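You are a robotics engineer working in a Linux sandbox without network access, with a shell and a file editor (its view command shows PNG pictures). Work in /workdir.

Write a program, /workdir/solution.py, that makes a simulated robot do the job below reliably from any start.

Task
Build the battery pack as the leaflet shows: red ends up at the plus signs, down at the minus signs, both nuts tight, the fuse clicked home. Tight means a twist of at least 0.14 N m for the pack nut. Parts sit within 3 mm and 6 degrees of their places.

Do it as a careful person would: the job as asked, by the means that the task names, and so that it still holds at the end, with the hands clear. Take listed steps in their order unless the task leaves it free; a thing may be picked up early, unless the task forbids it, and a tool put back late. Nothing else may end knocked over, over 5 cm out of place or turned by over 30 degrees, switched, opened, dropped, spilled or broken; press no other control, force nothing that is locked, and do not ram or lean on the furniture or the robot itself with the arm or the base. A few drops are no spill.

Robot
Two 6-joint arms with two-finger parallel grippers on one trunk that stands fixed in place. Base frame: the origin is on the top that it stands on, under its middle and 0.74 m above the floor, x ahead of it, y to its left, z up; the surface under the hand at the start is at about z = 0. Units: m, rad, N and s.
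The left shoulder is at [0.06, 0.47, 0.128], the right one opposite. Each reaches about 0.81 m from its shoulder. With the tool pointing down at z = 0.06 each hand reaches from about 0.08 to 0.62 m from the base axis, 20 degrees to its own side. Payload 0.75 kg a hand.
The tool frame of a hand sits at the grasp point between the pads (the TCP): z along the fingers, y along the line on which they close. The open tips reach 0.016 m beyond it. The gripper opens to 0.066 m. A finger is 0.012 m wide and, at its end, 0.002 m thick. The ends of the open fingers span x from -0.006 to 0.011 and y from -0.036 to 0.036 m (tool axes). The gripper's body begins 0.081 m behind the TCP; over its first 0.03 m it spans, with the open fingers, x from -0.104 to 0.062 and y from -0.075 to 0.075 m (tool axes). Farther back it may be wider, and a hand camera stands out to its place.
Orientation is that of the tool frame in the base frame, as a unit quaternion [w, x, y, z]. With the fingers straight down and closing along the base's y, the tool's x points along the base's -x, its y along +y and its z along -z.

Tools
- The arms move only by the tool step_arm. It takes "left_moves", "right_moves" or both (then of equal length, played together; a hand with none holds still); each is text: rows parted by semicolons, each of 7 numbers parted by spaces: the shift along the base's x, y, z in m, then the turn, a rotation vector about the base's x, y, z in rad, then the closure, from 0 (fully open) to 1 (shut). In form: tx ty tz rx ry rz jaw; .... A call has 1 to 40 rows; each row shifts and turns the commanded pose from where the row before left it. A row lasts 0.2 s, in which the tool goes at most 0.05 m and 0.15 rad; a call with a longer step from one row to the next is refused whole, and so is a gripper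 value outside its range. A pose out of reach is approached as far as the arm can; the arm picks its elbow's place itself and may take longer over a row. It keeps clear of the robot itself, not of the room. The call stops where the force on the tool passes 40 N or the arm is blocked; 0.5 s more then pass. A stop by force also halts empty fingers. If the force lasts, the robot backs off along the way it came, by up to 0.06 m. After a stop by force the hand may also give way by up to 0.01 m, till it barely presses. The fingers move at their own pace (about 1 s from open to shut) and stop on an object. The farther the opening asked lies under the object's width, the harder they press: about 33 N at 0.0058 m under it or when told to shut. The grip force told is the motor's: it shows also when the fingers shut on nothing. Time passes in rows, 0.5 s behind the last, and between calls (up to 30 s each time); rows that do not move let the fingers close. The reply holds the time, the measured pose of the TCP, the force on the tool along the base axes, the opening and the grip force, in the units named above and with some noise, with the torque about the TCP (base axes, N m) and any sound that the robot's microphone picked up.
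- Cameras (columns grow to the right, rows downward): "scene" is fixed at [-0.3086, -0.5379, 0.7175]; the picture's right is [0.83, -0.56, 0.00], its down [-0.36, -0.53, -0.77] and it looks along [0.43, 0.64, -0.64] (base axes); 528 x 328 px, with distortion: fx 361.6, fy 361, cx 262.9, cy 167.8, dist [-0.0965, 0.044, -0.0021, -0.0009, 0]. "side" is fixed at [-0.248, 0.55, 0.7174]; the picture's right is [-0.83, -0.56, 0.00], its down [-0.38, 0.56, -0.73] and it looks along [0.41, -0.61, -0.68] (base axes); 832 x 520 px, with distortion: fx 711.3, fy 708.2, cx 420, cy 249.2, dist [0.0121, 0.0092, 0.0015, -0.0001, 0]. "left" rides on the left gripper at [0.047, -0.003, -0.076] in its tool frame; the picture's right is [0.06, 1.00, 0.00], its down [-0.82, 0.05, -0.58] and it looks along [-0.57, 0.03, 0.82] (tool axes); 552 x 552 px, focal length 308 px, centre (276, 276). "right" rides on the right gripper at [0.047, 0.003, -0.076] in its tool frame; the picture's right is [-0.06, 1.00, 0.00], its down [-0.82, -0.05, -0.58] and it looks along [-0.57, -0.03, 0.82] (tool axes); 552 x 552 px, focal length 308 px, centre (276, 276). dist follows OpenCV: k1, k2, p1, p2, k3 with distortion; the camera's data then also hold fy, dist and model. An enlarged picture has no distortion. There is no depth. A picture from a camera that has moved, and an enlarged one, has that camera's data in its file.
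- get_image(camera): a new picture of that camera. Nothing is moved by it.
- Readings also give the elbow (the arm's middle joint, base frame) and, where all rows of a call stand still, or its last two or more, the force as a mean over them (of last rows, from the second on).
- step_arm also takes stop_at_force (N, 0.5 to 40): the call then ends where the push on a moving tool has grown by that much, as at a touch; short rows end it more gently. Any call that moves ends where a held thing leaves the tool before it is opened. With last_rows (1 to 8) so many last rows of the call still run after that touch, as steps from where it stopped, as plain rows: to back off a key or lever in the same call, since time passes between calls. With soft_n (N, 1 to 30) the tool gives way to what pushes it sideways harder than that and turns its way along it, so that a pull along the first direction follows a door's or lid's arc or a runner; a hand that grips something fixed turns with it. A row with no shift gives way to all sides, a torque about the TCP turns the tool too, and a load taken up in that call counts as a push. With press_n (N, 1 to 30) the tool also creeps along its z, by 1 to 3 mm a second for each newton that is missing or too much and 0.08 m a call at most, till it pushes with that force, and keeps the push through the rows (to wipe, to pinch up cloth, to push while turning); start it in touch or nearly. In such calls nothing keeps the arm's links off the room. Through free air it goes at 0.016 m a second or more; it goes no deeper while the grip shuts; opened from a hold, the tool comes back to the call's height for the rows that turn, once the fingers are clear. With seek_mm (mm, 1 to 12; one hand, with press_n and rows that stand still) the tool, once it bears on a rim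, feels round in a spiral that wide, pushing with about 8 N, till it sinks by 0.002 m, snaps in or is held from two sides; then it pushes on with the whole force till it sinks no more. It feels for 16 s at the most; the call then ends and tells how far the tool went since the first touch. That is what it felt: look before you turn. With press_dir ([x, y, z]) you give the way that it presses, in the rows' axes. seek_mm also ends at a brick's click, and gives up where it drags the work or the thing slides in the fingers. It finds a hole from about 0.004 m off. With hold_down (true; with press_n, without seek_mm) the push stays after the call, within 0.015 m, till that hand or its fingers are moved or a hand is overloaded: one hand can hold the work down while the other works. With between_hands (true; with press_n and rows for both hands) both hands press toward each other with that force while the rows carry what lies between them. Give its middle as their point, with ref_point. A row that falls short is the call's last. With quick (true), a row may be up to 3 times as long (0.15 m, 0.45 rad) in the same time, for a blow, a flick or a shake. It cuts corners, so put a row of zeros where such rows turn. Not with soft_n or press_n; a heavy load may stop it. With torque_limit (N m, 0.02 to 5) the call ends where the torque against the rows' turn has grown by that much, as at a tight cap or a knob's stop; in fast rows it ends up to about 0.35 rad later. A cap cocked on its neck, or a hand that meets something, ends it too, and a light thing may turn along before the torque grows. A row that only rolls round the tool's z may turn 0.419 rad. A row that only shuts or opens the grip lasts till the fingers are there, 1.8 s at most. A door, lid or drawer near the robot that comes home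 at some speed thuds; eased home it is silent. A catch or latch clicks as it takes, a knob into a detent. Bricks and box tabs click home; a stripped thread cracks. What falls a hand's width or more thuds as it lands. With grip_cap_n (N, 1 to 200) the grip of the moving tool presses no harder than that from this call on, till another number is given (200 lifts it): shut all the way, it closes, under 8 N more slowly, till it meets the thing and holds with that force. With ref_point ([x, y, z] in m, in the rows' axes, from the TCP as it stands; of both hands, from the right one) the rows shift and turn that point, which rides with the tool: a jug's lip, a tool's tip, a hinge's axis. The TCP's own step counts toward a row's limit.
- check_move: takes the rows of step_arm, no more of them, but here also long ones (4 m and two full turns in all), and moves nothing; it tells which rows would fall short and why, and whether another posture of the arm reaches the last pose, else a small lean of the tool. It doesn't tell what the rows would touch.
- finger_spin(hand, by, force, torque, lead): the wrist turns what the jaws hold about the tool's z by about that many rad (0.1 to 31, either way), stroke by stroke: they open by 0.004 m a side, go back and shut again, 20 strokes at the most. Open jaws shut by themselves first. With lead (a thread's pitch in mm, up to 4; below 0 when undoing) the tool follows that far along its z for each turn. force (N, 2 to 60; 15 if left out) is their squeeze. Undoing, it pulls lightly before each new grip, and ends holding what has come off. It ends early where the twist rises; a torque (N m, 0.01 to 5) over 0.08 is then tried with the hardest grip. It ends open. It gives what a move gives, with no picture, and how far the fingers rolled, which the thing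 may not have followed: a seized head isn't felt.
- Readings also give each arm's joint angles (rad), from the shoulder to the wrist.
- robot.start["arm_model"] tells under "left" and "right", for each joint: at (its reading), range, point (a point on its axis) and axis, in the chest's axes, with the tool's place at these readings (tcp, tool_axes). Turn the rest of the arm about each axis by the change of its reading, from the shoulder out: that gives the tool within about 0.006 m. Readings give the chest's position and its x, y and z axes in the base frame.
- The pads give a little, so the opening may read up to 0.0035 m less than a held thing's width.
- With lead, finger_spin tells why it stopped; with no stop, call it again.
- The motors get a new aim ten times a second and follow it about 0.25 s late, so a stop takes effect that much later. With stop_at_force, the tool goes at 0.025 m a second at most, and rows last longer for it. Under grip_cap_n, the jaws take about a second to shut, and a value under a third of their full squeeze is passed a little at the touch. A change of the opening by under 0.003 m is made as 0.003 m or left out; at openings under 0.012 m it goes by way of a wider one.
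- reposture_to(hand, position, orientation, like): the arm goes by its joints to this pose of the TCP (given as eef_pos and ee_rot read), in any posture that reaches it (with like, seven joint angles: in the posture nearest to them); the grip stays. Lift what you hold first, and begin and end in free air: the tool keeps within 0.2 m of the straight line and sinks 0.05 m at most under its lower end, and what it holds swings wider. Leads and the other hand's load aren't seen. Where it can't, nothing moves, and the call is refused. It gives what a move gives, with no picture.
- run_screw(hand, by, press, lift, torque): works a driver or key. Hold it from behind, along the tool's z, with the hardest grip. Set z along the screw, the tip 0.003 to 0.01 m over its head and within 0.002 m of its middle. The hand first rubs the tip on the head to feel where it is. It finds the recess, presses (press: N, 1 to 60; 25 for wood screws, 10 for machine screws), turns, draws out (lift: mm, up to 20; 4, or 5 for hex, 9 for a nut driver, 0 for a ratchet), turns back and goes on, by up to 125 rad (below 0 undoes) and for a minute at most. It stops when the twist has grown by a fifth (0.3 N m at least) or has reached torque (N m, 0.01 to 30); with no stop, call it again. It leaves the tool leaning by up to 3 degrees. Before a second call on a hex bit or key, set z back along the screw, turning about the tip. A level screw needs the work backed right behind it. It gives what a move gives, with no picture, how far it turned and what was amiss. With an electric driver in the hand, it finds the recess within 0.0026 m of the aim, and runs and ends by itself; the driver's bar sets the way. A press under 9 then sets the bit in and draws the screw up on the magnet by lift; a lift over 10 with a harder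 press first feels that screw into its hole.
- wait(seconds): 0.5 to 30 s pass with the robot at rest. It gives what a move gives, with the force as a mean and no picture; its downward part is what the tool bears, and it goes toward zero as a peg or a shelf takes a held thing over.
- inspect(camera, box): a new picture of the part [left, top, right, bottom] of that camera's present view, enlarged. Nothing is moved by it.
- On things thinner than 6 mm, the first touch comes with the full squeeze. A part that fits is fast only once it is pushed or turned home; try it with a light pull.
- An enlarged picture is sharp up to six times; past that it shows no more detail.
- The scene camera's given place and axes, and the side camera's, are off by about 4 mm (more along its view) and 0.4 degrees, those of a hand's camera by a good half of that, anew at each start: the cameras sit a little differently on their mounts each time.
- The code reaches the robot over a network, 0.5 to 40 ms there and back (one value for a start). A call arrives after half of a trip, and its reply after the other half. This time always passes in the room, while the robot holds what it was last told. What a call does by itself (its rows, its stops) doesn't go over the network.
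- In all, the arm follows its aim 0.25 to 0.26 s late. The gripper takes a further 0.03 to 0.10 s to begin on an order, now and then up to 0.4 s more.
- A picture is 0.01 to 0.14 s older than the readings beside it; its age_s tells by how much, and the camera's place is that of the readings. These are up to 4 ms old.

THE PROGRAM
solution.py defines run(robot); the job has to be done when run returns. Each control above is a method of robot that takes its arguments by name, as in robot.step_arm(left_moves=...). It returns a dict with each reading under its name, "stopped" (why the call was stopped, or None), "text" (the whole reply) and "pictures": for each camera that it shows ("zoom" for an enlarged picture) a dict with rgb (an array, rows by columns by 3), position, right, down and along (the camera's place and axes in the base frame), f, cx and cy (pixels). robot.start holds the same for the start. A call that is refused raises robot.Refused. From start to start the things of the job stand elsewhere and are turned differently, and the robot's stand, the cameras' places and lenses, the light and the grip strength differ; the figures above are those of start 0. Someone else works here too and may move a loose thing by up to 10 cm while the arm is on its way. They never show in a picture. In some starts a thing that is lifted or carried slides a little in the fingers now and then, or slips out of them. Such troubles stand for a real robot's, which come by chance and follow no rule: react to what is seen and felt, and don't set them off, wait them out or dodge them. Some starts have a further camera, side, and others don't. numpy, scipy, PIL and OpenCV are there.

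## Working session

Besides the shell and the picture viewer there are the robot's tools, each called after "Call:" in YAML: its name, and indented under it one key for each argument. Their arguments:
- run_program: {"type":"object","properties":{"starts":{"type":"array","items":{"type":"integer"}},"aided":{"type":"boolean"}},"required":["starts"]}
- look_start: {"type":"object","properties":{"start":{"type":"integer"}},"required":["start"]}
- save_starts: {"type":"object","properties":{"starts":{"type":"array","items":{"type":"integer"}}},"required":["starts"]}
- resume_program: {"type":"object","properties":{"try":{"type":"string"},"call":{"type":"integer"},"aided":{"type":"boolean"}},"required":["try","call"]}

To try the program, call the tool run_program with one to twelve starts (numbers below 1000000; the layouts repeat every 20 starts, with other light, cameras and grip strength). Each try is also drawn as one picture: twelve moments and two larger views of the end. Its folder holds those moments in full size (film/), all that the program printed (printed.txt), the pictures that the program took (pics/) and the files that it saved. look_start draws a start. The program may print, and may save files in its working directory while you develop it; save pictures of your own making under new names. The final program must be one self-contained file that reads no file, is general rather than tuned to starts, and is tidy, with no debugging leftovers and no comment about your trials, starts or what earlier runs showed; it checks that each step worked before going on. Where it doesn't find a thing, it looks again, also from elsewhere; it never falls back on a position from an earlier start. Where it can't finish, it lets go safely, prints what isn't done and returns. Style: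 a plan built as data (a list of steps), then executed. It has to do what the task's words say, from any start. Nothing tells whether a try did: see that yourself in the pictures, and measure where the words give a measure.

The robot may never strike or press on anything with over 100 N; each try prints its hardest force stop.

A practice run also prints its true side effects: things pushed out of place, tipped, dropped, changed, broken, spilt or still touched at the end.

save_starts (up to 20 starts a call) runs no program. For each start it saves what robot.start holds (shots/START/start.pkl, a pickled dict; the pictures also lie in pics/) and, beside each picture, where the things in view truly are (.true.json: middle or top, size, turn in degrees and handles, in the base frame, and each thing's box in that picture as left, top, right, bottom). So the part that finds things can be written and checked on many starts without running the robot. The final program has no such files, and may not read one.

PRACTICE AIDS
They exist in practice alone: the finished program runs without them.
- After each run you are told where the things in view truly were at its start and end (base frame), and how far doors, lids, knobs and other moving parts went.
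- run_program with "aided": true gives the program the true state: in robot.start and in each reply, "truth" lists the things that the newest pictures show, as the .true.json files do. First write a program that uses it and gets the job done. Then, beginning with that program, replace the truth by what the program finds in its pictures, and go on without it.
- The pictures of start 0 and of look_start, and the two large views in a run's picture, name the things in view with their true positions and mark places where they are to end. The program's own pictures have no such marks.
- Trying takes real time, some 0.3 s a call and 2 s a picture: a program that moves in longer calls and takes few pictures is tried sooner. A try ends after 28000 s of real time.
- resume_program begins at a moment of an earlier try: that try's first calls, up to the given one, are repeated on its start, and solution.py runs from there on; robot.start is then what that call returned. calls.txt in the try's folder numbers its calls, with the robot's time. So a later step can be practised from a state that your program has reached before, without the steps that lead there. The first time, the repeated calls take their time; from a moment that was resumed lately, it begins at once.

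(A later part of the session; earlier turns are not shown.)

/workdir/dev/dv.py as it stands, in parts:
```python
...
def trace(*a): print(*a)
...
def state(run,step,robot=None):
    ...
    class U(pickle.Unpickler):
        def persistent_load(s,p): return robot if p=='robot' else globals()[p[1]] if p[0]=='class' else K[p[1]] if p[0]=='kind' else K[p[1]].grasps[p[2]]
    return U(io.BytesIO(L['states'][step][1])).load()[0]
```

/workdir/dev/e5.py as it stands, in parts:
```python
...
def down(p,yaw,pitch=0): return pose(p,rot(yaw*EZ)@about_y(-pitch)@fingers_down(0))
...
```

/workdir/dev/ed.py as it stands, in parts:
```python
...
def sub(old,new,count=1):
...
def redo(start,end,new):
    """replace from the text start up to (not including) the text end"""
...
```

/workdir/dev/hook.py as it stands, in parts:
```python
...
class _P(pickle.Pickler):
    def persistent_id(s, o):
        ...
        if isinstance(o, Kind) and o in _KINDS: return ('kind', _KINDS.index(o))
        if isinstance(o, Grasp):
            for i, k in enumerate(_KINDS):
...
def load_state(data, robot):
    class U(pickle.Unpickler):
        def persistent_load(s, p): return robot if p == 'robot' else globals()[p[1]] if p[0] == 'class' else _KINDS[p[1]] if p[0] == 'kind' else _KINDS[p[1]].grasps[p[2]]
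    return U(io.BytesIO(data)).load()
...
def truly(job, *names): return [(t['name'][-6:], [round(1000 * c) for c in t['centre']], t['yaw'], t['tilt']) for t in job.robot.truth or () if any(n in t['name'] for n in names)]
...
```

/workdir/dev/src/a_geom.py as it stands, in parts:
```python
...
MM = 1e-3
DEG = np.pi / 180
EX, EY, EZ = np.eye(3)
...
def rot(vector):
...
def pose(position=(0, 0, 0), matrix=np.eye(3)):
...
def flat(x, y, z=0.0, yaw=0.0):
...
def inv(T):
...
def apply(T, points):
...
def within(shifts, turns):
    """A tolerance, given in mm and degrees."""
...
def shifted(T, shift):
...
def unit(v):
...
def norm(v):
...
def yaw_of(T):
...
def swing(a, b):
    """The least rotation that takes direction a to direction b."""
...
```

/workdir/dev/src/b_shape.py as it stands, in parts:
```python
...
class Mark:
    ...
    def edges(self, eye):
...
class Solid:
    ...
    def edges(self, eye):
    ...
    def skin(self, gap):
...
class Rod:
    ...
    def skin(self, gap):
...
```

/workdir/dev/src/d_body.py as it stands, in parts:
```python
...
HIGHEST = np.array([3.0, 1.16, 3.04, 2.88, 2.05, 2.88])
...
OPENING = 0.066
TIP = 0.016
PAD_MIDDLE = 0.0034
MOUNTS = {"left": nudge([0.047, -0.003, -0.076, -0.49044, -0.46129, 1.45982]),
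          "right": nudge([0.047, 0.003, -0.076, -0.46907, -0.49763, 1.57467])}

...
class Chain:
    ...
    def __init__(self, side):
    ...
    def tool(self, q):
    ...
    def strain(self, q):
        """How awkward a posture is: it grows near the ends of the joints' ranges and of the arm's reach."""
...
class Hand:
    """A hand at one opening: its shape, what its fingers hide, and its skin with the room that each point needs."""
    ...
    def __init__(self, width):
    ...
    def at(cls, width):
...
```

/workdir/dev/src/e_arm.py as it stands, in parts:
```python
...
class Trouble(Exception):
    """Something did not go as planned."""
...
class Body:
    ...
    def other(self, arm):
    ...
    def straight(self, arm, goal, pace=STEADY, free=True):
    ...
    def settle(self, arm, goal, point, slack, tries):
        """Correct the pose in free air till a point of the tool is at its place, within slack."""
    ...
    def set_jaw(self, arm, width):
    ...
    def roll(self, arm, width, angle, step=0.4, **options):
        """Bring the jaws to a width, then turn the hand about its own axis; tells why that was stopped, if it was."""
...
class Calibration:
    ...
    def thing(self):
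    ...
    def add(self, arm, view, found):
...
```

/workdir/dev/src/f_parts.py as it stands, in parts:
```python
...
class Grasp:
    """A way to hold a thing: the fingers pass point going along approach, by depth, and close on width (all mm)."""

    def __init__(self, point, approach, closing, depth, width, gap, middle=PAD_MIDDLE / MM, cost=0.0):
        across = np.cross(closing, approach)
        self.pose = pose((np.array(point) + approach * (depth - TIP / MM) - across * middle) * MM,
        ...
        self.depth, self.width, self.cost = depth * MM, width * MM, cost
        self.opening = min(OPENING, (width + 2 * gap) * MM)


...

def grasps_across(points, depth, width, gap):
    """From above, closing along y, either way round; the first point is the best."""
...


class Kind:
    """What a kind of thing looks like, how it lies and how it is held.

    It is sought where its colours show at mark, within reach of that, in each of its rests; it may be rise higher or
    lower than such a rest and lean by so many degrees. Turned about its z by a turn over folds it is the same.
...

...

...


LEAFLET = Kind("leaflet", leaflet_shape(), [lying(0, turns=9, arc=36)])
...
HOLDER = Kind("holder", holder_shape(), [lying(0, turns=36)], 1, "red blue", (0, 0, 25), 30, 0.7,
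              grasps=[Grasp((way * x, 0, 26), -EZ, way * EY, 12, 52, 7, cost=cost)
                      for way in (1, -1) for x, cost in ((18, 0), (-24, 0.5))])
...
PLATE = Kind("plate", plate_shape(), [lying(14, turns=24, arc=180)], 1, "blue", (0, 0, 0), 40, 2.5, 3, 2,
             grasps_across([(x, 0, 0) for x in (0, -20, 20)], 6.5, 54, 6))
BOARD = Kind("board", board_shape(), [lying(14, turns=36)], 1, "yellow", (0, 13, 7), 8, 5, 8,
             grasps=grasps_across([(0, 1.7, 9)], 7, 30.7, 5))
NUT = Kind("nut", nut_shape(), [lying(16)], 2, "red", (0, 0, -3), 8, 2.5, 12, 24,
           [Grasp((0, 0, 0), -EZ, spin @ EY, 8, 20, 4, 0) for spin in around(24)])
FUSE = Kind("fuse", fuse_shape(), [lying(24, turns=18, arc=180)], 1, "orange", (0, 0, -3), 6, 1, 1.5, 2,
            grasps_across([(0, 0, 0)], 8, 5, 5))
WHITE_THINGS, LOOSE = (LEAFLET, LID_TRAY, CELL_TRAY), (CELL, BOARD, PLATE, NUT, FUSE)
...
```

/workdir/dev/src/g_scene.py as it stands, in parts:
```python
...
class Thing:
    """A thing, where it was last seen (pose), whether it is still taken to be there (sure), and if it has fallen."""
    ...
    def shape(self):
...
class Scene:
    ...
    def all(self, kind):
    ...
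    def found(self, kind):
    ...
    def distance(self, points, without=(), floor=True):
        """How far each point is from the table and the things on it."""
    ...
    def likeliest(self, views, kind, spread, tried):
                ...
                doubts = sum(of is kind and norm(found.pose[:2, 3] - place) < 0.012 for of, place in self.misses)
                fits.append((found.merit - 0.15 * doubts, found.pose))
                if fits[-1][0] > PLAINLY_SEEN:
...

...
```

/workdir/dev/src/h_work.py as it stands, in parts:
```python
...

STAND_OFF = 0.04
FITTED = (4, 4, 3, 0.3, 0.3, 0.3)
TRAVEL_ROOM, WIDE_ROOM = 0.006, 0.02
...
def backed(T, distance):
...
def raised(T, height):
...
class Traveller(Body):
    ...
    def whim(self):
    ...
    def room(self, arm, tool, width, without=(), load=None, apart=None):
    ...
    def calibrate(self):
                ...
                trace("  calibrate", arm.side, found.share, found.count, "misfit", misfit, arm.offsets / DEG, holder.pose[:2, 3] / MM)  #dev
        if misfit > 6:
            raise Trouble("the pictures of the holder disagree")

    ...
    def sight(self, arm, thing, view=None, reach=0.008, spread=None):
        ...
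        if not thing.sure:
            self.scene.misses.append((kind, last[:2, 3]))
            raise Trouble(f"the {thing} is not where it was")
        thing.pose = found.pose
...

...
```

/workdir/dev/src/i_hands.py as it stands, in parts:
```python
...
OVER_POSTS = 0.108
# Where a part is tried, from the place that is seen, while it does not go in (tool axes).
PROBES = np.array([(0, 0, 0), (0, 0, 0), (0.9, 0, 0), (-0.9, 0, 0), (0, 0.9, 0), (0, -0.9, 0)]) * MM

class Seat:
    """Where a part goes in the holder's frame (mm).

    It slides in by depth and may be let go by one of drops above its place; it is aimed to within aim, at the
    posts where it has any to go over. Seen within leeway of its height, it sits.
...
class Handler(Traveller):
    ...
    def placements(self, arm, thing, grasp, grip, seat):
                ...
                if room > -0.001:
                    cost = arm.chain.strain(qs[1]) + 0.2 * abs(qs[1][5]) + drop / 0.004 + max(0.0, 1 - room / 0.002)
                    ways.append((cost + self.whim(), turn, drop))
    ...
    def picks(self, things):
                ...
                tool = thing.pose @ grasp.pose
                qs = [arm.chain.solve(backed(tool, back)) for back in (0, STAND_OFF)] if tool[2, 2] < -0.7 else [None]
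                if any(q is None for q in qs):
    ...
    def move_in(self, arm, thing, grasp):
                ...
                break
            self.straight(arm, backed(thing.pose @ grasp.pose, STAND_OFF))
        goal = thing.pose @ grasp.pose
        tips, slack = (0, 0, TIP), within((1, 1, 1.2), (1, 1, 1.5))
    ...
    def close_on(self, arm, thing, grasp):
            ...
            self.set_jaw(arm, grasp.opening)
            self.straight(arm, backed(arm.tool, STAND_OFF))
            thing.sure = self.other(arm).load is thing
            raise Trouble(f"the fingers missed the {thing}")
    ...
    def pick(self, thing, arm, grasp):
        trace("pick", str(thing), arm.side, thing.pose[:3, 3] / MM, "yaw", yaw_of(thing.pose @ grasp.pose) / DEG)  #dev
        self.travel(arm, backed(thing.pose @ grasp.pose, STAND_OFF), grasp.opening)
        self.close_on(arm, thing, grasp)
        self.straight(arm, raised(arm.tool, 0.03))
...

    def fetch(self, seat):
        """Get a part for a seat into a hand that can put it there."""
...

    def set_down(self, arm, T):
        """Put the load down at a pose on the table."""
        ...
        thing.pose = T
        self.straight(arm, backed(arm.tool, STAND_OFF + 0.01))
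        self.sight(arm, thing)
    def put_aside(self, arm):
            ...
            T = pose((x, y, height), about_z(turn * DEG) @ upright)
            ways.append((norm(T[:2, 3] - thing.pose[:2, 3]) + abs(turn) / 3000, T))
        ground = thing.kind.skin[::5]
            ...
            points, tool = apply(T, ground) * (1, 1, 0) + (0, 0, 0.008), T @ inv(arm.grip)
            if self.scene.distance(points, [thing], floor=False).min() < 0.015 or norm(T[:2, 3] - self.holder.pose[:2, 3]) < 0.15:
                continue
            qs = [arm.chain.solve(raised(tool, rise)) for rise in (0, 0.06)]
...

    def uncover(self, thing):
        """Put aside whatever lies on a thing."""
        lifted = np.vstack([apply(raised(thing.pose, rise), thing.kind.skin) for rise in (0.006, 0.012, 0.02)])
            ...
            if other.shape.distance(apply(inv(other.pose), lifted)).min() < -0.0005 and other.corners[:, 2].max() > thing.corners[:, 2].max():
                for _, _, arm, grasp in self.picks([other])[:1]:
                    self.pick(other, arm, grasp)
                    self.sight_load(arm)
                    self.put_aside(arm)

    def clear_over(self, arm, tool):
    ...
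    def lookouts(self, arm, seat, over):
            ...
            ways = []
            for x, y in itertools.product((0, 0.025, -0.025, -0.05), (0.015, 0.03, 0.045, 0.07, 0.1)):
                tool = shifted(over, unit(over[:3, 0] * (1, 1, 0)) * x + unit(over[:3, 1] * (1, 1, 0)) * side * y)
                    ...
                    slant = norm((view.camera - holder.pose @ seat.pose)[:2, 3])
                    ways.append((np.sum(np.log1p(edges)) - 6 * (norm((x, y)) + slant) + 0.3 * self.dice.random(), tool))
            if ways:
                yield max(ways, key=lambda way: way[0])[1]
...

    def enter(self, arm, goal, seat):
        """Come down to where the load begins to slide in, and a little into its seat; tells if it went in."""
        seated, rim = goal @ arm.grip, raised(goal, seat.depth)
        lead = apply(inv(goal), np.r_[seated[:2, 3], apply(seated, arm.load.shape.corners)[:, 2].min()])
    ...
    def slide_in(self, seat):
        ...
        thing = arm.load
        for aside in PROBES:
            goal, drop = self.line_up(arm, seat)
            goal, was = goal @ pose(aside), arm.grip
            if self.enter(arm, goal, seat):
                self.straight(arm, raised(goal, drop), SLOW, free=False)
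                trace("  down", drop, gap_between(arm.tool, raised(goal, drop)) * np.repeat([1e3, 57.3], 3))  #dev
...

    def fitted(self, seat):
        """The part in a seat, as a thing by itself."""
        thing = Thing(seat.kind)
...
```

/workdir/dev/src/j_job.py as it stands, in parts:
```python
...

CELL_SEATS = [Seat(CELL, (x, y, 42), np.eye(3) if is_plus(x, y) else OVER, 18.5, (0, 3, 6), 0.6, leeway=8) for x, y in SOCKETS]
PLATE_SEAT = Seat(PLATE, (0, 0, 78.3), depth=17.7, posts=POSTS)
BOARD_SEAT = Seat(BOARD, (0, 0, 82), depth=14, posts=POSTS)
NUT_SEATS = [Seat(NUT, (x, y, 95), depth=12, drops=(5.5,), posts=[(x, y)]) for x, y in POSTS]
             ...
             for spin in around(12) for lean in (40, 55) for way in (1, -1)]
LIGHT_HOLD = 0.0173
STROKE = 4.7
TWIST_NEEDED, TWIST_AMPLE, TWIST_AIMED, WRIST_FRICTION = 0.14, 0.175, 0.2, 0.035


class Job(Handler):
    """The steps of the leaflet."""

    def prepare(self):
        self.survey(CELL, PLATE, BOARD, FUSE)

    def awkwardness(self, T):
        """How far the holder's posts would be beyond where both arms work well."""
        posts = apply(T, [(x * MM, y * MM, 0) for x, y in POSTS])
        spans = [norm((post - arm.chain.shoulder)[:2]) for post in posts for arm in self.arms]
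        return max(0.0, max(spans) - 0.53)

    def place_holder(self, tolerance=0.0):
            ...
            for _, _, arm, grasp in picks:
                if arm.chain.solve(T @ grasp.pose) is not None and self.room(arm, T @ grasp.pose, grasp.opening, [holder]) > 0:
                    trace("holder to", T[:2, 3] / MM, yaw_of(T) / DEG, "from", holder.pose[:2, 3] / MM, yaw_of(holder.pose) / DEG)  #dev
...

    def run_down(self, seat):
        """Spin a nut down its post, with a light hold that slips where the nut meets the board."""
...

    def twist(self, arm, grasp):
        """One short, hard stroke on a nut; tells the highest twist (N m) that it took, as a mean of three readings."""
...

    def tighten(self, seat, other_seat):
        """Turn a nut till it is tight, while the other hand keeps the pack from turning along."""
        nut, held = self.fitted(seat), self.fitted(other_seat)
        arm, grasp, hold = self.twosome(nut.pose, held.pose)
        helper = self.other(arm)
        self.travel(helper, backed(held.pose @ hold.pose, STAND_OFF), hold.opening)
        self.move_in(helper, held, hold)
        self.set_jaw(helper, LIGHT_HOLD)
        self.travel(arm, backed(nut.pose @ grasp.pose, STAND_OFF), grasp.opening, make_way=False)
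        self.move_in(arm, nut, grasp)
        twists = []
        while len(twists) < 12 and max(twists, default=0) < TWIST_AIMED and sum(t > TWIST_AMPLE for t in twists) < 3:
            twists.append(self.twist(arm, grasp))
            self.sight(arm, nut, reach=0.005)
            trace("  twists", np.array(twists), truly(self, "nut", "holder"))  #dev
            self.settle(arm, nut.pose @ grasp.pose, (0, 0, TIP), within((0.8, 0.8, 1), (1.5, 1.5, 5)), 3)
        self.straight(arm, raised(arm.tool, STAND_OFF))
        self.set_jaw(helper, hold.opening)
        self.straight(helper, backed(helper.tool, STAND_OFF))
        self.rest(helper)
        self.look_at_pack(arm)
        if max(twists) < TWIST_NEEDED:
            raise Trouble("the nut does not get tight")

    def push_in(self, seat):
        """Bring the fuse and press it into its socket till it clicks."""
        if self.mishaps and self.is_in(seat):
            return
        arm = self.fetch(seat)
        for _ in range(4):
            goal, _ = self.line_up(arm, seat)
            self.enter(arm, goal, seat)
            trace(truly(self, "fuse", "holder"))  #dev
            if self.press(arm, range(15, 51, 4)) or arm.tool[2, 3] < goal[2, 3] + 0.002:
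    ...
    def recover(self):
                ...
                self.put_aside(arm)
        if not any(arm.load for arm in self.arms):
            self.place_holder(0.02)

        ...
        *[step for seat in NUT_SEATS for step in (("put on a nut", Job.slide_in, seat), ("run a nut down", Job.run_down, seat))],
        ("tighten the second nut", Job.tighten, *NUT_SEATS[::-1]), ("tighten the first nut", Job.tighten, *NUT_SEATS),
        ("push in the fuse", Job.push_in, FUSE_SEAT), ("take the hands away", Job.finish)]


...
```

```bash
cd /workdir/dev; cp -r src src_027; cat > e1.py <<'E'
from ed import *
# F, D
sub("if misfit > 6:", "if misfit > 15:")
sub("fits.append((found.merit - 0.15 * doubts, found.pose))", "fits.append((found.merit - min(0.15 * doubts, 0.22), found.pose))")
sub("""            self.scene.misses.append((kind, last[:2, 3]))
""", """            self.scene.misses += [(kind, last[:2, 3])] * (kind in LOOSE)
""")
sub("itertools.product((0, 0.025, -0.025, -0.05), (0.015, 0.03, 0.045, 0.07, 0.1)):", "itertools.product((0, 0.025, -0.025, 0.05, -0.05), (0.015, 0.03, 0.045, 0.07, 0.1, 0.13)):")
sub("""                    ways.append((np.sum(np.log1p(edges)) - 6 * (norm((x, y)) + slant) + 0.3 * self.dice.random(), tool))
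""", """                    if edges[0] > 60:
                        ways.append((np.sum(np.log1p(edges)) - 6 * (norm((x, y)) + slant) + 0.3 * self.dice.random(), tool))
""")
# E
redo("# Where a part is tried, from the place", "\n\n\nclass Seat", """# Where a part is tried, from the place that is seen, while it does not go in: away from the arm's shoulder and across.
# A soft arm slides outward as it is pressed, so the aim is short.
PROBES = np.array([(-0.7, 0), (-1.7, 0), (-1.2, 0.8), (-1.2, -0.8), (0, 0), (-2.8, 0)]) * MM""")
sub("OVER, 18.5, (0, 3, 6)", "OVER, 20, (0, 3, 6)")
sub("depth=17.7", "depth=20.5")
sub("depth=14,", "depth=15,")
sub("""    def enter(self, arm, goal, seat):
        \"\"\"Come down to where the load begins to slide in, and a little into its seat; tells if it went in.\"\"\"
""", """    def enter(self, arm, goal, seat, probe):
        \"\"\"Come down to where the load begins to slide in, and a little into its seat; tells if it went in.\"\"\"
        outward = unit((goal[:3, 3] - arm.chain.shoulder) * (1, 1, 0))
        goal = shifted(goal, probe @ (outward, np.cross(EZ, outward)))
""")
sub("""        for aside in PROBES:
            goal, drop = self.line_up(arm, seat)
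            goal, was = goal @ pose(aside), arm.grip
            if self.enter(arm, goal, seat):
""", """        for probe in PROBES:
            goal, drop = self.line_up(arm, seat)
            was = arm.grip
            if self.enter(arm, goal, seat, probe):
""")
sub("""        for _ in range(4):
            goal, _ = self.line_up(arm, seat)
            self.enter(arm, goal, seat)
""", """        for probe in PROBES - PROBES[0]:
            goal, _ = self.line_up(arm, seat)
            self.enter(arm, goal, seat, probe)
""")
sub("cost = arm.chain.strain(qs[1]) + 0.2 * abs(qs[1][5]) + drop / 0.004", "cost = arm.chain.strain(qs[1]) + 0.5 * abs(np.cos(qs[1][5])) + drop / 0.004")
# B: stand-off of a grasp
sub("""    def __init__(self, point, approach, closing, depth, width, gap, middle=PAD_MIDDLE / MM, cost=0.0):
""", """    def __init__(self, point, approach, closing, depth, width, gap, middle=PAD_MIDDLE / MM, cost=0.0, off=STAND_OFF / MM):
""")
sub("""        self.opening = min(OPENING, (width + 2 * gap) * MM)
""", """        self.opening, self.stand_off = min(OPENING, (width + 2 * gap) * MM), off * MM
""")
sub('''"""A way to hold a thing: the fingers pass point going along approach, by depth, and close on width (all mm)."""''',
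    '''"""A way to hold a thing: from so far off, the fingers pass point along approach, by depth, and close on width (mm)."""''')
sub("STAND_OFF = 0.04\n", "")
sub("PAD_MIDDLE = 0.0034\n", "PAD_MIDDLE = 0.0034\nSTAND_OFF = 0.04\n")
sub("12, 52, 7, cost=cost)", "12, 52, 7, cost=cost, off=75)")
sub("""                qs = [arm.chain.solve(backed(tool, back)) for back in (0, STAND_OFF)] if tool[2, 2] < -0.7 else [None]""",
    """                qs = [arm.chain.solve(backed(tool, back)) for back in (0, grasp.stand_off)] if tool[2, 2] < -0.7 else [None]""")
sub("""            self.straight(arm, backed(thing.pose @ grasp.pose, STAND_OFF))
        goal""", """            self.straight(arm, backed(thing.pose @ grasp.pose, grasp.stand_off))
        goal""")
sub("""            self.straight(arm, backed(arm.tool, STAND_OFF))
            thing.sure""", """            self.straight(arm, backed(arm.tool, grasp.stand_off))
            thing.sure""")
sub("""        self.travel(arm, backed(thing.pose @ grasp.pose, STAND_OFF), grasp.opening)
        self.close_on(arm, thing, grasp)""", """        self.travel(arm, backed(thing.pose @ grasp.pose, grasp.stand_off), grasp.opening)
        self.close_on(arm, thing, grasp)""")
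sub("self.straight(arm, backed(arm.tool, STAND_OFF + 0.01))", "self.straight(arm, backed(arm.tool, arm.grasp.stand_off + 0.01))")
sub("if arm.chain.solve(T @ grasp.pose) is not None and self.room(arm, T @ grasp.pose, grasp.opening, [holder]) > 0:",
    "if all(arm.chain.solve(backed(T @ grasp.pose, back)) is not None for back in (0, grasp.stand_off + 0.015)) \\\n                        and self.room(arm, T @ grasp.pose, grasp.opening, [holder]) > 0:")
sub("""        if not any(arm.load for arm in self.arms):
            self.place_holder(0.02)""", """        if self.mishaps % 2 and not any(arm.load for arm in self.arms):
            self.place_holder(0.02)""")
sub("""            if self.scene.distance(points, [thing], floor=False).min() < 0.015 or norm(T[:2, 3] - self.holder.pose[:2, 3]) < 0.15:
""", """            crowding = thing is not self.holder and norm(T[:2, 3] - self.holder.pose[:2, 3]) < 0.15
            if crowding or self.scene.distance(points, [thing], floor=False).min() < 0.015:
""")
sub("ways.append((norm(T[:2, 3] - thing.pose[:2, 3]) + abs(turn) / 3000, T))", "ways.append((norm(T[:2, 3] - thing.pose[:2, 3]) + abs(turn) / 3000 + self.whim() / 20, T))")
# C
redo("def grasps_across(points", "\n\n\nclass Kind", '''def grasps_across(places, depth, gap):
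    """From above or leaning, either way round, at places given as (point, closing axis, width); the first is the best."""
    return [Grasp(point, rot(lean * DEG * closing) @ -EZ, way * closing, depth, width, gap, cost=0.3 * rank + abs(lean) / 8)
            for rank, (point, closing, width) in enumerate(places) for way in (1, -1) for lean in (0, 20, -20, 35, -35)]''')
sub("grasps_across([(x, 0, 0) for x in (0, -20, 20)], 6.5, 54, 6))", "grasps_across([((x, 0, 0), EY, 54) for x in (0, -20, 20)], 6.5, 6))")
sub("grasps=grasps_across([(0, 1.7, 9)], 7, 30.7, 5))", "grasps=grasps_across([((0, 1.7, 9), EY, 30.7), ((0, -9, 9), EX, 23.1), ((0, 13, 9), EX, 15)], 7, 5))")
sub("grasps_across([(0, 0, 0)], 8, 5, 5))", "grasps_across([((0, 0, 0), EY, 5)], 8, 5))")
E
python e1.py; grep -n "grasps_across" src/*.py | cut -c1-150
```

```text
src/f_parts.py:98:def grasps_across(places, depth, gap):
src/f_parts.py:138:             grasps_across([((x, 0, 0), EY, 54) for x in (0, -20, 20)], 6.5, 6))
src/f_parts.py:140:             grasps=grasps_across([((0, 1.7, 9), EY, 30.7), ((0, -9, 9), EX, 23.1), ((0, 13, 9), EX, 15)], 7, 5))
src/f_parts.py:144:            grasps_across([((0, 0, 0), EY, 5)], 8, 5))
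```

```bash
cd /workdir/dev; cat > e2.py <<'E'
from ed import *
redo("    def fetch(self, seat):", "    def set_down(self, arm, T):", '''    def best_pick(self, seat):
        """The best way to pick up a part for a seat, and whether it can then be seated without being put down."""
        picks, tried = self.picks(self.scene.found(seat.kind)), {}
        picks.sort(key=lambda way: way[0] + 10 * norm((way[1].pose - self.holder.pose)[:2, 3]))
        if not picks:
            raise Trouble(f"no {seat.kind.name} can be picked up")
        for _, thing, arm, grasp in picks:
            key = (arm, round((seat.pose @ grasp.pose)[2, 2], 1), None if thing.kind.round else grasp)
            if key not in tried:
                tried[key] = self.placements(arm, thing, grasp, inv(grasp.pose), seat)
            if tried[key]:
                return (thing, arm, grasp), True
        for _, thing, arm, grasp in picks[:6]:
            if any(self.meetings(arm, thing, inv(grasp.pose), seat)):
                return (thing, arm, grasp), True
        return picks[0][1:], False

    def fetch(self, seat):
        """Get a part for a seat into a hand that can put it there."""
        if not any(arm.load for arm in self.arms):
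            if not self.scene.found(seat.kind):
                self.survey(seat.kind)
            if not seat.kind.round and self.scene.found(seat.kind):
                self.uncover(self.scene.found(seat.kind)[0])
            way, fit_to_seat = self.best_pick(seat)
            if not fit_to_seat:
                self.move_aside(*way)
                way, _ = self.best_pick(seat)
            self.pick(*way)
        arm = next(arm for arm in self.arms if arm.load)
        return arm if self.placements(arm, arm.load, arm.grasp, arm.grip, seat) else self.hand_over(arm, seat)

''')
sub("""    def uncover(self, thing):
""", """    def move_aside(self, thing, arm, grasp):
        self.pick(thing, arm, grasp)
        self.sight_load(arm)
        self.put_aside(arm)

    def uncover(self, thing):
""")
sub("""                for _, _, arm, grasp in self.picks([other])[:1]:
                    self.pick(other, arm, grasp)
                    self.sight_load(arm)
                    self.put_aside(arm)
""", """                for _, *way in self.picks([other])[:1]:
                    self.move_aside(*way)
""")
redo("LIGHT_HOLD = 0.0173", "\n\n\nclass Job", """LIGHT_HOLD = 0.0173
# A nut turns freely for about 35 rad. One hand alone spins it short of that, since a seated nut drags the pack along.
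LEAD, FREE_SPIN, LONG_STROKE, SHORT_STROKE = 0.8 * MM / (2 * np.pi), 26, 4.7, 2.0
TWIST_IDLE, TWIST_NEEDED, TWIST_AMPLE, TWIST_AIMED, WRIST_FRICTION = 0.055, 0.14, 0.175, 0.2, 0.035""")
sub('''    """The steps of the leaflet."""

''', '''    """The steps of the leaflet."""

    def __init__(self, robot):
        super().__init__(robot)
        self.spun = dict.fromkeys(NUT_SEATS, 0.0)

''')
redo("    def run_down(self, seat):", "    def twist(self, arm, grasp):", '''    def nut_in(self, seat):
        """The nut in a seat, as far down its post as it has been spun."""
        nut = Thing(NUT)
        nut.pose = raised(self.holder.pose @ seat.pose, max(0.0, 0.005 - LEAD * self.spun[seat]))
        return nut

    def centre_on(self, arm, nut, grasp):
        """Look at a nut between the open fingers, and bring them evenly round it again."""
        self.sight(arm, nut, reach=0.005)
        goal = pose(apply(nut.pose, grasp.pose[:3, 3]), swing(arm.tool[:3, 2], -EZ) @ arm.tool[:3, :3])
        self.settle(arm, goal, (0, 0, TIP), within((0.8, 0.8, 1.2), (1.5, 1.5, 5)), 3)

    def spin(self, arm, nut, grasp, stroke, step):
        """One stroke on a nut with a light hold, which ends where the twist grows; tells how far it went."""
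        start, tool = arm.rolled, arm.tool
        stopped = self.roll(arm, LIGHT_HOLD, stroke, step, torque_limit=0.07)
        turned = arm.rolled - start if stopped else stroke
        if stopped:
            self.set_jaw(arm, 0.04)
            self.straight(arm, raised(arm.tool, STAND_OFF))
            self.travel(arm, raised(tool, STAND_OFF), grasp.opening, make_way=False)
            self.move_in(arm, nut, grasp)
        else:
            self.roll(arm, grasp.opening, -stroke)
            self.centre_on(arm, nut, grasp)
        trace("  stroke", turned, stopped and stopped[:70], (nut.pose[2, 3] - 0.095) / MM, truly(self, "nut", "holder"))  #dev
        return turned

    def run_down(self, seat):
        """Spin a nut most of the way down its post."""
        nut = self.nut_in(seat)
        ways = [(cost, arm, grasp) for arm in self.arms for cost, grasp in self.reaches(arm, nut.pose, SPINNING, -LONG_STROKE / 2)]
        if not ways:
            raise Trouble("the nut is out of reach")
        _, arm, grasp = min(ways, key=lambda way: way[0] + 10 * norm((way[1].tool - nut.pose)[:3, 3]))
        self.rest(self.other(arm))
        self.travel(arm, backed(nut.pose @ grasp.pose, STAND_OFF), grasp.opening)
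        self.move_in(arm, nut, grasp)
        top, before = nut.pose[2, 3], self.spun[seat]
        for _ in range(10):
            if self.spun[seat] < FREE_SPIN:
                self.spun[seat] += self.spin(arm, nut, grasp, LONG_STROKE / 2 - arm.rolled, 0.4)
        self.straight(arm, raised(arm.tool, STAND_OFF))
        if top - nut.pose[2, 3] < LEAD * (self.spun[seat] - before) - 0.0027:
            self.spun[seat] = before
            raise Trouble("the nut does not run down")
        self.look_at_pack(arm)

    def twosome(self, nut, held):
        """Which hand turns a nut and how, and how the other one steadies the pack by the nut that is held."""
        ways = [(cost + extra, arm, grasp, hold) for arm in self.arms
                for cost, grasp in self.reaches(arm, nut, TWISTING, -SHORT_STROKE / 2)
                if arm.chain.solve(nut @ grasp.pose)[5] * -arm.chain.sign + SHORT_STROKE < 2.7
                for extra, hold in self.reaches(self.other(arm), held, STEADYING)[:12]]
        swept = [flat(0, 0, -back, turn) for back in (0, STAND_OFF) for turn in np.linspace(0, SHORT_STROKE, 5)]
        for least in (0.025, 0.015, TRAVEL_ROOM):
            for _, arm, grasp, hold in sorted(ways, key=lambda way: way[0]):
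                helper, turning = held @ hold.pose, Hand.at(grasp.opening).skin[::3]
                if all(Hand.at(hold.opening).shape.distance(apply(inv(helper) @ nut @ grasp.pose @ T, turning)).min() > least for T in swept) \\
                        and all(self.room(arm, backed(helper, back), hold.opening) > 0 for back in (0, STAND_OFF)):
                    trace("  twosome", least, arm.side, arm.chain.solve(nut @ grasp.pose) / DEG, self.other(arm).chain.solve(helper) / DEG)  #dev
                    return arm, grasp, hold
        raise Trouble("the hands do not both reach the pack")

''')
redo("    def tighten(self, seat, other_seat):", "    def push_in(self, seat):", '''    def tighten(self, seat, other_seat):
        """Turn a nut till it is tight, while the other hand keeps the pack from turning along."""
        nut, held = self.nut_in(seat), self.nut_in(other_seat)
        arm, grasp, hold = self.twosome(nut.pose, held.pose)
        helper = self.other(arm)
        self.travel(helper, backed(held.pose @ hold.pose, STAND_OFF), hold.opening)
        self.move_in(helper, held, hold)
        self.set_jaw(helper, LIGHT_HOLD)
        self.travel(arm, backed(nut.pose @ grasp.pose, STAND_OFF), grasp.opening, make_way=False)
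        self.move_in(arm, nut, grasp)
        twists, idle = [], seat not in self.seated
        for _ in range(30):
            if idle:
                turned = self.spin(arm, nut, grasp, SHORT_STROKE, 0.25)
                self.spun[seat] += turned
                idle = turned == SHORT_STROKE and self.spun[seat] < 2 * FREE_SPIN - 6
                continue
            twists.append(self.twist(arm, grasp))
            trace("  twists", np.array(twists), truly(self, "nut", "holder"))  #dev
            if max(twists) > TWIST_AIMED or sum(twist > TWIST_AMPLE for twist in twists) > 2:
                break
            self.centre_on(arm, nut, grasp)
            idle = max(twists) < TWIST_IDLE
        self.straight(arm, raised(arm.tool, STAND_OFF))
        self.set_jaw(helper, hold.opening)
        self.straight(helper, backed(helper.tool, STAND_OFF))
        self.rest(helper)
        self.look_at_pack(arm)
        if max(twists, default=0) < TWIST_NEEDED:
            raise Trouble("the nut does not get tight")
        self.seated.add(seat)

''')
sub("        self.spun = dict.fromkeys(NUT_SEATS, 0.0)\n", "        self.spun, self.seated = dict.fromkeys(NUT_SEATS, 0.0), set()\n")
redo("\n    def fitted(self, seat):", None, "")
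sub('''("tighten the first nut", Job.tighten, *NUT_SEATS),
''', '''("tighten the first nut", Job.tighten, *NUT_SEATS),
        ("see that the second nut is still tight", Job.tighten, *NUT_SEATS[::-1]),
''')
sub("""        if isinstance(o, Grasp):""", """        if isinstance(o, Seat) and o in NUT_SEATS: return ('seat', NUT_SEATS.index(o))
        if isinstance(o, Grasp):""")
sub("return robot if p == 'robot' else", "return robot if p == 'robot' else NUT_SEATS[p[1]] if p[0] == 'seat' else")
E
python e2.py; sed -i "s/return robot if p=='robot' else/return robot if p=='robot' else NUT_SEATS[p[1]] if p[0]=='seat' else/" dv.py; tail -5 src/i_hands.py; cat > t56.py <<'E'
from dv import *
import time
job=state('027_start2',15); job.scene.things=[t for t in job.scene.things if t.kind in (LEAFLET,) or t is job.holder]
for x,y in ((0.2,0.0),(0.25,0.02),(0.15,-0.03)):
  for yaw in range(0,180,20):
    job.holder.pose=flat(x,y,0,yaw*DEG)
    for a,b in (NUT_SEATS,NUT_SEATS[::-1]):
        t=time.time(); print(x,y,yaw,round(job.awkwardness(job.holder.pose),3),end=' ')
        try: job.twosome(job.holder.pose@a.pose,job.holder.pose@b.pose)
        except Trouble as e: print(e)
        if time.time()-t>3: print('   t',time.time()-t)
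E
python t56.py | cut -c1-170
```

```text
                for other in things if doubtful else ():
                    other.sure = False
                return True
        thing.pose, thing.sure = last
        return False
0.2 0.0 0 0.0   twosome 0.015 right [  79.69   26.23   77.28    0.     76.49 -100.31] [52.12 35.1  72.08 40.03 81.83 72.95]
0.2 0.0 0 0.0   twosome 0.015 left [67.52 32.76 66.32 -0.   80.92 67.52] [ 94.54  16.32 103.37 -47.67  51.72 -87.65]
0.2 0.0 20 0.0   twosome 0.025 right [  78.9    22.9    82.66    0.     74.44 -106.1 ] [46.56 26.13 96.5  62.01 67.16 65.2 ]
0.2 0.0 20 0.0   twosome 0.025 left [67.05 28.9  72.86 -0.   78.24 72.05] [ 93.83   8.22 125.43 -89.27  34.57 -62.05]
0.2 0.0 40 0.005   twosome 0.025 right [  77.33   20.24   86.86    0.     72.91 -127.67] [ 48.63  14.68 115.55  75.62  47.92  64.53]
0.2 0.0 40 0.005   twosome 0.025 left [67.32 25.24 78.9  -0.   75.86 77.32] [ 95.96   9.25 123.9  -81.22  43.38 -61.67]
0.2 0.0 60 0.011   twosome 0.025 right [  75.21   18.74   89.17    0.     72.09 -134.79] [ 47.17  16.19 113.15  69.65  56.59  62.28]
0.2 0.0 60 0.011   twosome 0.025 left [68.35 22.13 83.89 -0.   73.98 83.35] [ 96.34  11.27 120.85 -74.72  51.06 -60.86]
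0.2 0.0 80 0.012   twosome 0.025 right [  72.83   18.48   89.57    0.     71.95 -142.17] [ 47.44  18.23 109.83  64.57  64.08  60.23]
0.2 0.0 80 0.012   twosome 0.025 left [ 70.18  19.56  87.9   -0.    72.53 135.18] [ 53.13   8.08 125.63  81.27  43.95  60.72]
0.2 0.0 100 0.012   twosome 0.025 right [70.25 20.29 86.78  0.   72.93 30.25] [ 53.13   8.08 125.63  81.27  43.95  60.72]
0.2 0.0 100 0.012   twosome 0.025 left [ 72.83  19.21  88.46  -0.    72.34 -37.17] [ 47.44  18.23 109.83  64.57  64.08  60.23]
0.2 0.0 120 0.011   twosome 0.025 right [ 68.78  22.51  83.28   0.    74.21 -21.22] [ 96.34  11.27 120.85 -74.72  51.06 -60.86]
0.2 0.0 120 0.011   twosome 0.025 left [ 75.15  19.46  88.07  -0.    72.48 -29.85] [ 47.17  16.19 113.15  69.65  56.59  62.28]
0.2 0.0 140 0.005   twosome 0.025 right [ 67.75  25.57  78.36   0.    76.07 -27.25] [ 95.96   9.25 123.9  -81.22  43.38 -61.67]
0.2 0.0 140 0.005   twosome 0.025 left [ 77.2   20.95  85.75  -0.    73.31 -22.8 ] [ 48.63  14.68 115.55  75.62  47.92  64.53]
0.2 0.0 160 0.0   twosome 0.025 right [ 67.49  29.18  72.39   0.    78.43 -32.51] [ 93.83   8.22 125.43 -89.27  34.57 -62.05]
0.2 0.0 160 0.0   twosome 0.015 left [ 78.77  23.44  81.79  -0.    74.76 -31.23] [51.26 23.28 92.28 44.71 63.66 80.85]
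0.25 0.02 0 0.017   twosome 0.006 right [  74.47   32.45   66.85    0.     80.7  -135.53] [46.7  24.97 89.49 44.76 60.97 85.68]
0.25 0.02 0 0.017   twosome 0.025 left [61.48 33.55 64.96 -0.   81.49 61.48] [ 91.92  20.65 105.83 -72.21  49.38 -69.17]
0.25 0.02 20 0.031   twosome 0.015 right [  73.54   28.92   72.84    0.     78.25 -141.46] [ 43.99  16.39 112.82  77.15  44.16  67.25]
0.25 0.02 20 0.031 the hands do not both reach the pack
0.25 0.02 40 0.042   twosome 0.025 right [  72.01   26.47   76.88    0.     76.64 -132.99] [ 41.04  17.85 110.45  70.7   54.1   64.7 ]
0.25 0.02 40 0.042   twosome 0.025 left [60.83 26.01 77.65 -0.   76.35 70.83] [ 87.31  12.   119.73 -84.47  37.23 -65.06]
0.25 0.02 60 0.047   twosome 0.025 right [  69.96   25.16   79.02    0.     75.82 -140.04] [ 39.87  19.54 107.67  65.26  62.7   62.  ]
0.25 0.02 60 0.047   twosome 0.025 left [61.62 22.7  82.98 -0.   74.32 76.62] [ 88.    13.95 116.71 -77.63  45.33 -64.78]
0.25 0.02 80 0.047   twosome 0.025 right [67.43 26.04 77.59  0.   76.37 32.43] [ 44.63   8.73 124.67  81.82  42.92  61.4 ]
0.25 0.02 80 0.047   twosome 0.025 left [ 63.22  19.82  87.5   -0.    72.68 128.22] [ 48.73  15.04 114.99  75.48  47.9   64.82]
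0.25 0.02 100 0.041   twosome 0.025 right [65.47 27.51 75.17  0.   77.32 25.47] [ 44.23  10.75 121.64  75.23  50.58  60.67]
0.25 0.02 100 0.041   twosome 0.006 left [ 65.36  18.36  89.75  -0.    71.89 135.36] [49.13 22.63 93.35 44.58 64.71 79.02]
0.25 0.02 120 0.03   twosome 0.025 right [ 64.23  30.18  70.72   0.    79.1  -25.77] [ 87.75   8.04 125.68 -80.79  44.57 -60.55]
0.25 0.02 120 0.03   twosome 0.015 left [ 68.08  18.92  88.89  -0.    72.19 -21.92] [48.75 21.34 95.43 45.85 58.03 85.28]
0.25 0.02 140 0.015   twosome 0.025 right [ 63.48  33.72  64.66   0.    81.61 -46.52] [ 93.28  18.26 109.78 -64.24  64.6  -59.98]
0.25 0.02 140 0.015   twosome 0.006 left [70.18 20.04 87.17 -0.   72.8   0.18] [49.68 20.64 96.56 46.18 50.71 93.22]
0.25 0.02 160 0.0   twosome 0.025 right [ 63.38  38.09  57.02   0.    84.9  -51.62] [ 93.58  16.22 113.09 -69.29  57.14 -62.07]
0.25 0.02 160 0.0   twosome 0.015 left [ 72.04  22.21  83.75  -0.    74.03 -22.96] [ 48.08  20.7  105.75  75.97  41.65  72.3 ]
0.15 -0.03 0 0.0   twosome 0.025 right [ 85.38  19.44  88.09   0.    72.47 -79.62] [54.57 37.81 75.59 55.66 80.99 67.67]
0.15 -0.03 0 0.0 the hands do not both reach the pack
   t 3.4868898391723633
0.15 -0.03 20 0.0   twosome 0.025 right [  84.77   16.13   93.13    0.     70.74 -100.23] [54.18 24.74 98.89 65.23 61.   67.35]
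0.15 -0.03 20 0.0   twosome 0.025 left [73.66 31.35 68.73 -0.   79.92 78.66] [103.9    4.92 130.16 -84.54  41.67 -59.1 ]
0.15 -0.03 40 0.006   twosome 0.025 right [  83.3    13.5    97.01    0.     69.49 -106.7 ] [53.31 26.66 95.57 60.65 69.76 64.16]
0.15 -0.03 40 0.006   twosome 0.025 left [74.16 27.61 75.01 -0.   77.38 84.16] [105.91   6.27 128.25 -76.86  50.17 -57.95]
0.15 -0.03 60 0.019   twosome 0.025 right [  81.12   11.78   99.49    0.     68.73 -113.88] [53.95 28.75 91.92 56.59 77.39 61.22]
0.15 -0.03 60 0.019   twosome 0.025 left [75.39 24.61 79.91 -0.   75.48 90.39] [105.89   8.34 125.25 -70.73  57.31 -56.58]
0.15 -0.03 80 0.027   twosome 0.025 right [  78.48   11.12  100.43    0.     68.45 -136.52] [ 56.1   17.13 111.63  68.81  57.57  62.58]
0.15 -0.03 80 0.027   twosome 0.025 left [ 77.27  22.53  83.26  -0.    74.22 112.27] [ 97.05  -1.31 138.46 -91.82  36.86 -56.08]
0.15 -0.03 100 0.03   twosome 0.025 right [75.67 12.58 98.34  0.   69.08  5.67] [ 95.71   7.84 125.99 -88.26  35.92 -61.69]
0.15 -0.03 100 0.03   twosome 0.025 left [ 79.93  22.44  83.39  -0.    74.17 -30.07] [ 50.3   10.03 122.74  68.25  60.2   56.35]
0.15 -0.03 120 0.027   twosome 0.015 right [73.47 14.37 95.74  0.   69.89 28.47] [ 63.47  11.21 120.94  79.88  43.96  62.99]
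0.15 -0.03 120 0.027   twosome 0.025 left [82.04 23.15 82.26 -0.   74.59 -7.96] [ 48.98  21.38 104.61  55.33  77.86  54.33]
0.15 -0.03 140 0.019 the hands do not both reach the pack
   t 3.0653181076049805
0.15 -0.03 140 0.019   twosome 0.025 left [83.87 25.06 79.2  -0.   75.75 -1.13] [ 48.1   19.5  107.74  59.98  71.    57.3 ]
0.15 -0.03 160 0.006 the hands do not both reach the pack
   t 3.4958391189575195
0.15 -0.03 160 0.006   twosome 0.025 left [85.1  28.   74.37 -0.   77.64  5.1 ] [ 48.91  17.6  110.86  65.42  62.86  60.37]
```

```bash
cd /workdir/dev; cat > e3.py <<'E'
from ed import *
redo("    def twosome(self, nut, held):", "    def twist(self, arm, grasp):", '''    def twosome(self, nut, held):
        """Which hand turns a nut, how and by what stroke, and how the other one steadies the pack by the nut that is held."""
        holds = {arm: [(cost, hold) for cost, hold in self.reaches(arm, held, STEADYING)
                       if all(self.room(arm, backed(held @ hold.pose, back), hold.opening) > 0 for back in (0, STAND_OFF))]
                 for arm in self.arms}
        for stroke, least in ((2.0, 0.025), (2.0, 0.012), (1.2, 0.012), (0.7, 0.012), (0.7, TRAVEL_ROOM)):
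            swept = [flat(0, 0, -back, turn) for back in (0, STAND_OFF) for turn in np.linspace(0, stroke, 5)]
            ways = [(cost + extra, arm, grasp, hold) for arm in self.arms
                    for cost, grasp in self.reaches(arm, nut, TWISTING, -stroke / 2)
                    if stroke - arm.chain.sign * arm.chain.solve(nut @ grasp.pose)[5] < HIGHEST[5] - 0.15
                    for extra, hold in holds[self.other(arm)]]
            for _, arm, grasp, hold in sorted(ways, key=lambda way: way[0]):
                helper, turning = Hand.at(hold.opening).shape, Hand.at(grasp.opening).skin[::3]
                if all(helper.distance(apply(inv(held @ hold.pose) @ nut @ grasp.pose @ T, turning)).min() > least for T in swept):
                    trace("  twosome", stroke, least, arm.side, arm.chain.solve(nut @ grasp.pose) / DEG, self.other(arm).chain.solve(held @ hold.pose) / DEG)  #dev
                    return arm, grasp, stroke, hold
        raise Trouble("the hands do not both reach the pack")

''')
sub("arm, grasp, hold = self.twosome(nut.pose, held.pose)", "arm, grasp, stroke, hold = self.twosome(nut.pose, held.pose)")
sub("""        for _ in range(30):
            if idle:
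                turned = self.spin(arm, nut, grasp, SHORT_STROKE, 0.25)
                self.spun[seat] += turned
                idle = turned == SHORT_STROKE and self.spun[seat] < 2 * FREE_SPIN - 6
""", """        for _ in range(40):
            if idle:
                turned = self.spin(arm, nut, grasp, stroke, 0.25)
                self.spun[seat] += turned
                idle = turned == stroke and self.spun[seat] < WHOLE_SPIN
""")
sub("""# A nut turns freely for about 35 rad. One hand alone spins it short of that, since a seated nut drags the pack along.
LEAD, FREE_SPIN, LONG_STROKE, SHORT_STROKE = 0.8 * MM / (2 * np.pi), 26, 4.7, 2.0""",
"""# One hand alone spins a nut only part of the way (rad), since a nut that meets the board drags the pack along.
LEAD, FREE_SPIN, WHOLE_SPIN, LONG_STROKE = 0.8 * MM / (2 * np.pi), 26, 46, 4.7""")
sub("        self.seated.add(seat)\n", "")
sub("self.spun, self.seated = dict.fromkeys(NUT_SEATS, 0.0), set()", "self.spun = dict.fromkeys(NUT_SEATS, 0.0)")
sub("twists, idle = [], seat not in self.seated", "twists, idle = [], self.spun[seat] < WHOLE_SPIN")
sub("""            idle = max(twists) < TWIST_IDLE
""", """            idle = max(twists) < TWIST_IDLE
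""")
sub("""            trace("  twists", np.array(twists), truly(self, "nut", "holder"))  #dev
""", """            trace("  twists", np.array(twists), truly(self, "nut", "holder"))  #dev
            self.spun[seat] = WHOLE_SPIN if twists[-1] > 2 * TWIST_IDLE else self.spun[seat]
""")
E
python e3.py; python t56.py | cut -c1-60 | awk '{k=$5" "$6" "$7; if($5=="twosome") c[$6" "$7]++; else print} END{for(k in c) print k, c[k]}'
```

```text
   t 3.680365800857544
0.15 -0.03 160 0.006 the hands do not both reach the pack
   t 4.67325758934021
2.0 0.025 45
0.7 0.012 1
2.0 0.012 7
```

```bash
cd /workdir/dev; cat > e4.py <<'E'
from ed import *
sub('''        """How far the holder's posts would be beyond where both arms work well."""''', '''        """How far the holder's posts would be from where both arms work well: too far off, or too near the trunk."""''')
sub("return max(0.0, max(spans) - 0.53)", "return max(0.0, max(spans) - 0.53, 0.14 - posts[:, 0].min())")
E
python e4.py; cat > t56.py <<'E'
from dv import *
import time,collections,dv
job=state('027_start2',15); job.scene.things=[t for t in job.scene.things if t.kind in (LEAFLET,) or t is job.holder]
C=collections.Counter(); dv.trace=lambda *a: C.update([a[1:3]])
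rng=np.random.default_rng(1); n=0
while n<60:
    job.holder.pose=flat(rng.uniform(0.12,0.33),rng.uniform(-.06,.06),0,rng.uniform(0,6.28))
    w=job.awkwardness(job.holder.pose)
    if w>0.02: continue
    n+=1
    for a,b in (NUT_SEATS,NUT_SEATS[::-1]):
        try: job.twosome(job.holder.pose@a.pose,job.holder.pose@b.pose)
        except Trouble as e: print(job.holder.pose[:2,3],yaw_of(job.holder.pose)/DEG,w,e)
print(C)
E
python t56.py; python build.py
```

```text
[ 0.17 -0.01] -168.09991143741368 0.016130259068207614 the hands do not both reach the pack
[ 0.17 -0.02] -15.624420683022414 0.018896944182810765 the hands do not both reach the pack
Counter({(2.0, 0.025): 85, (2.0, 0.012): 29, (0.7, 0.006): 3, (1.2, 0.012): 1})
2193 lines
```

```bash
cd /workdir/dev; sed -i 's/self.place_holder(0.02)/self.place_holder(0.012)/' src/j_job.py; python build.py
```

```text
2193 lines
```

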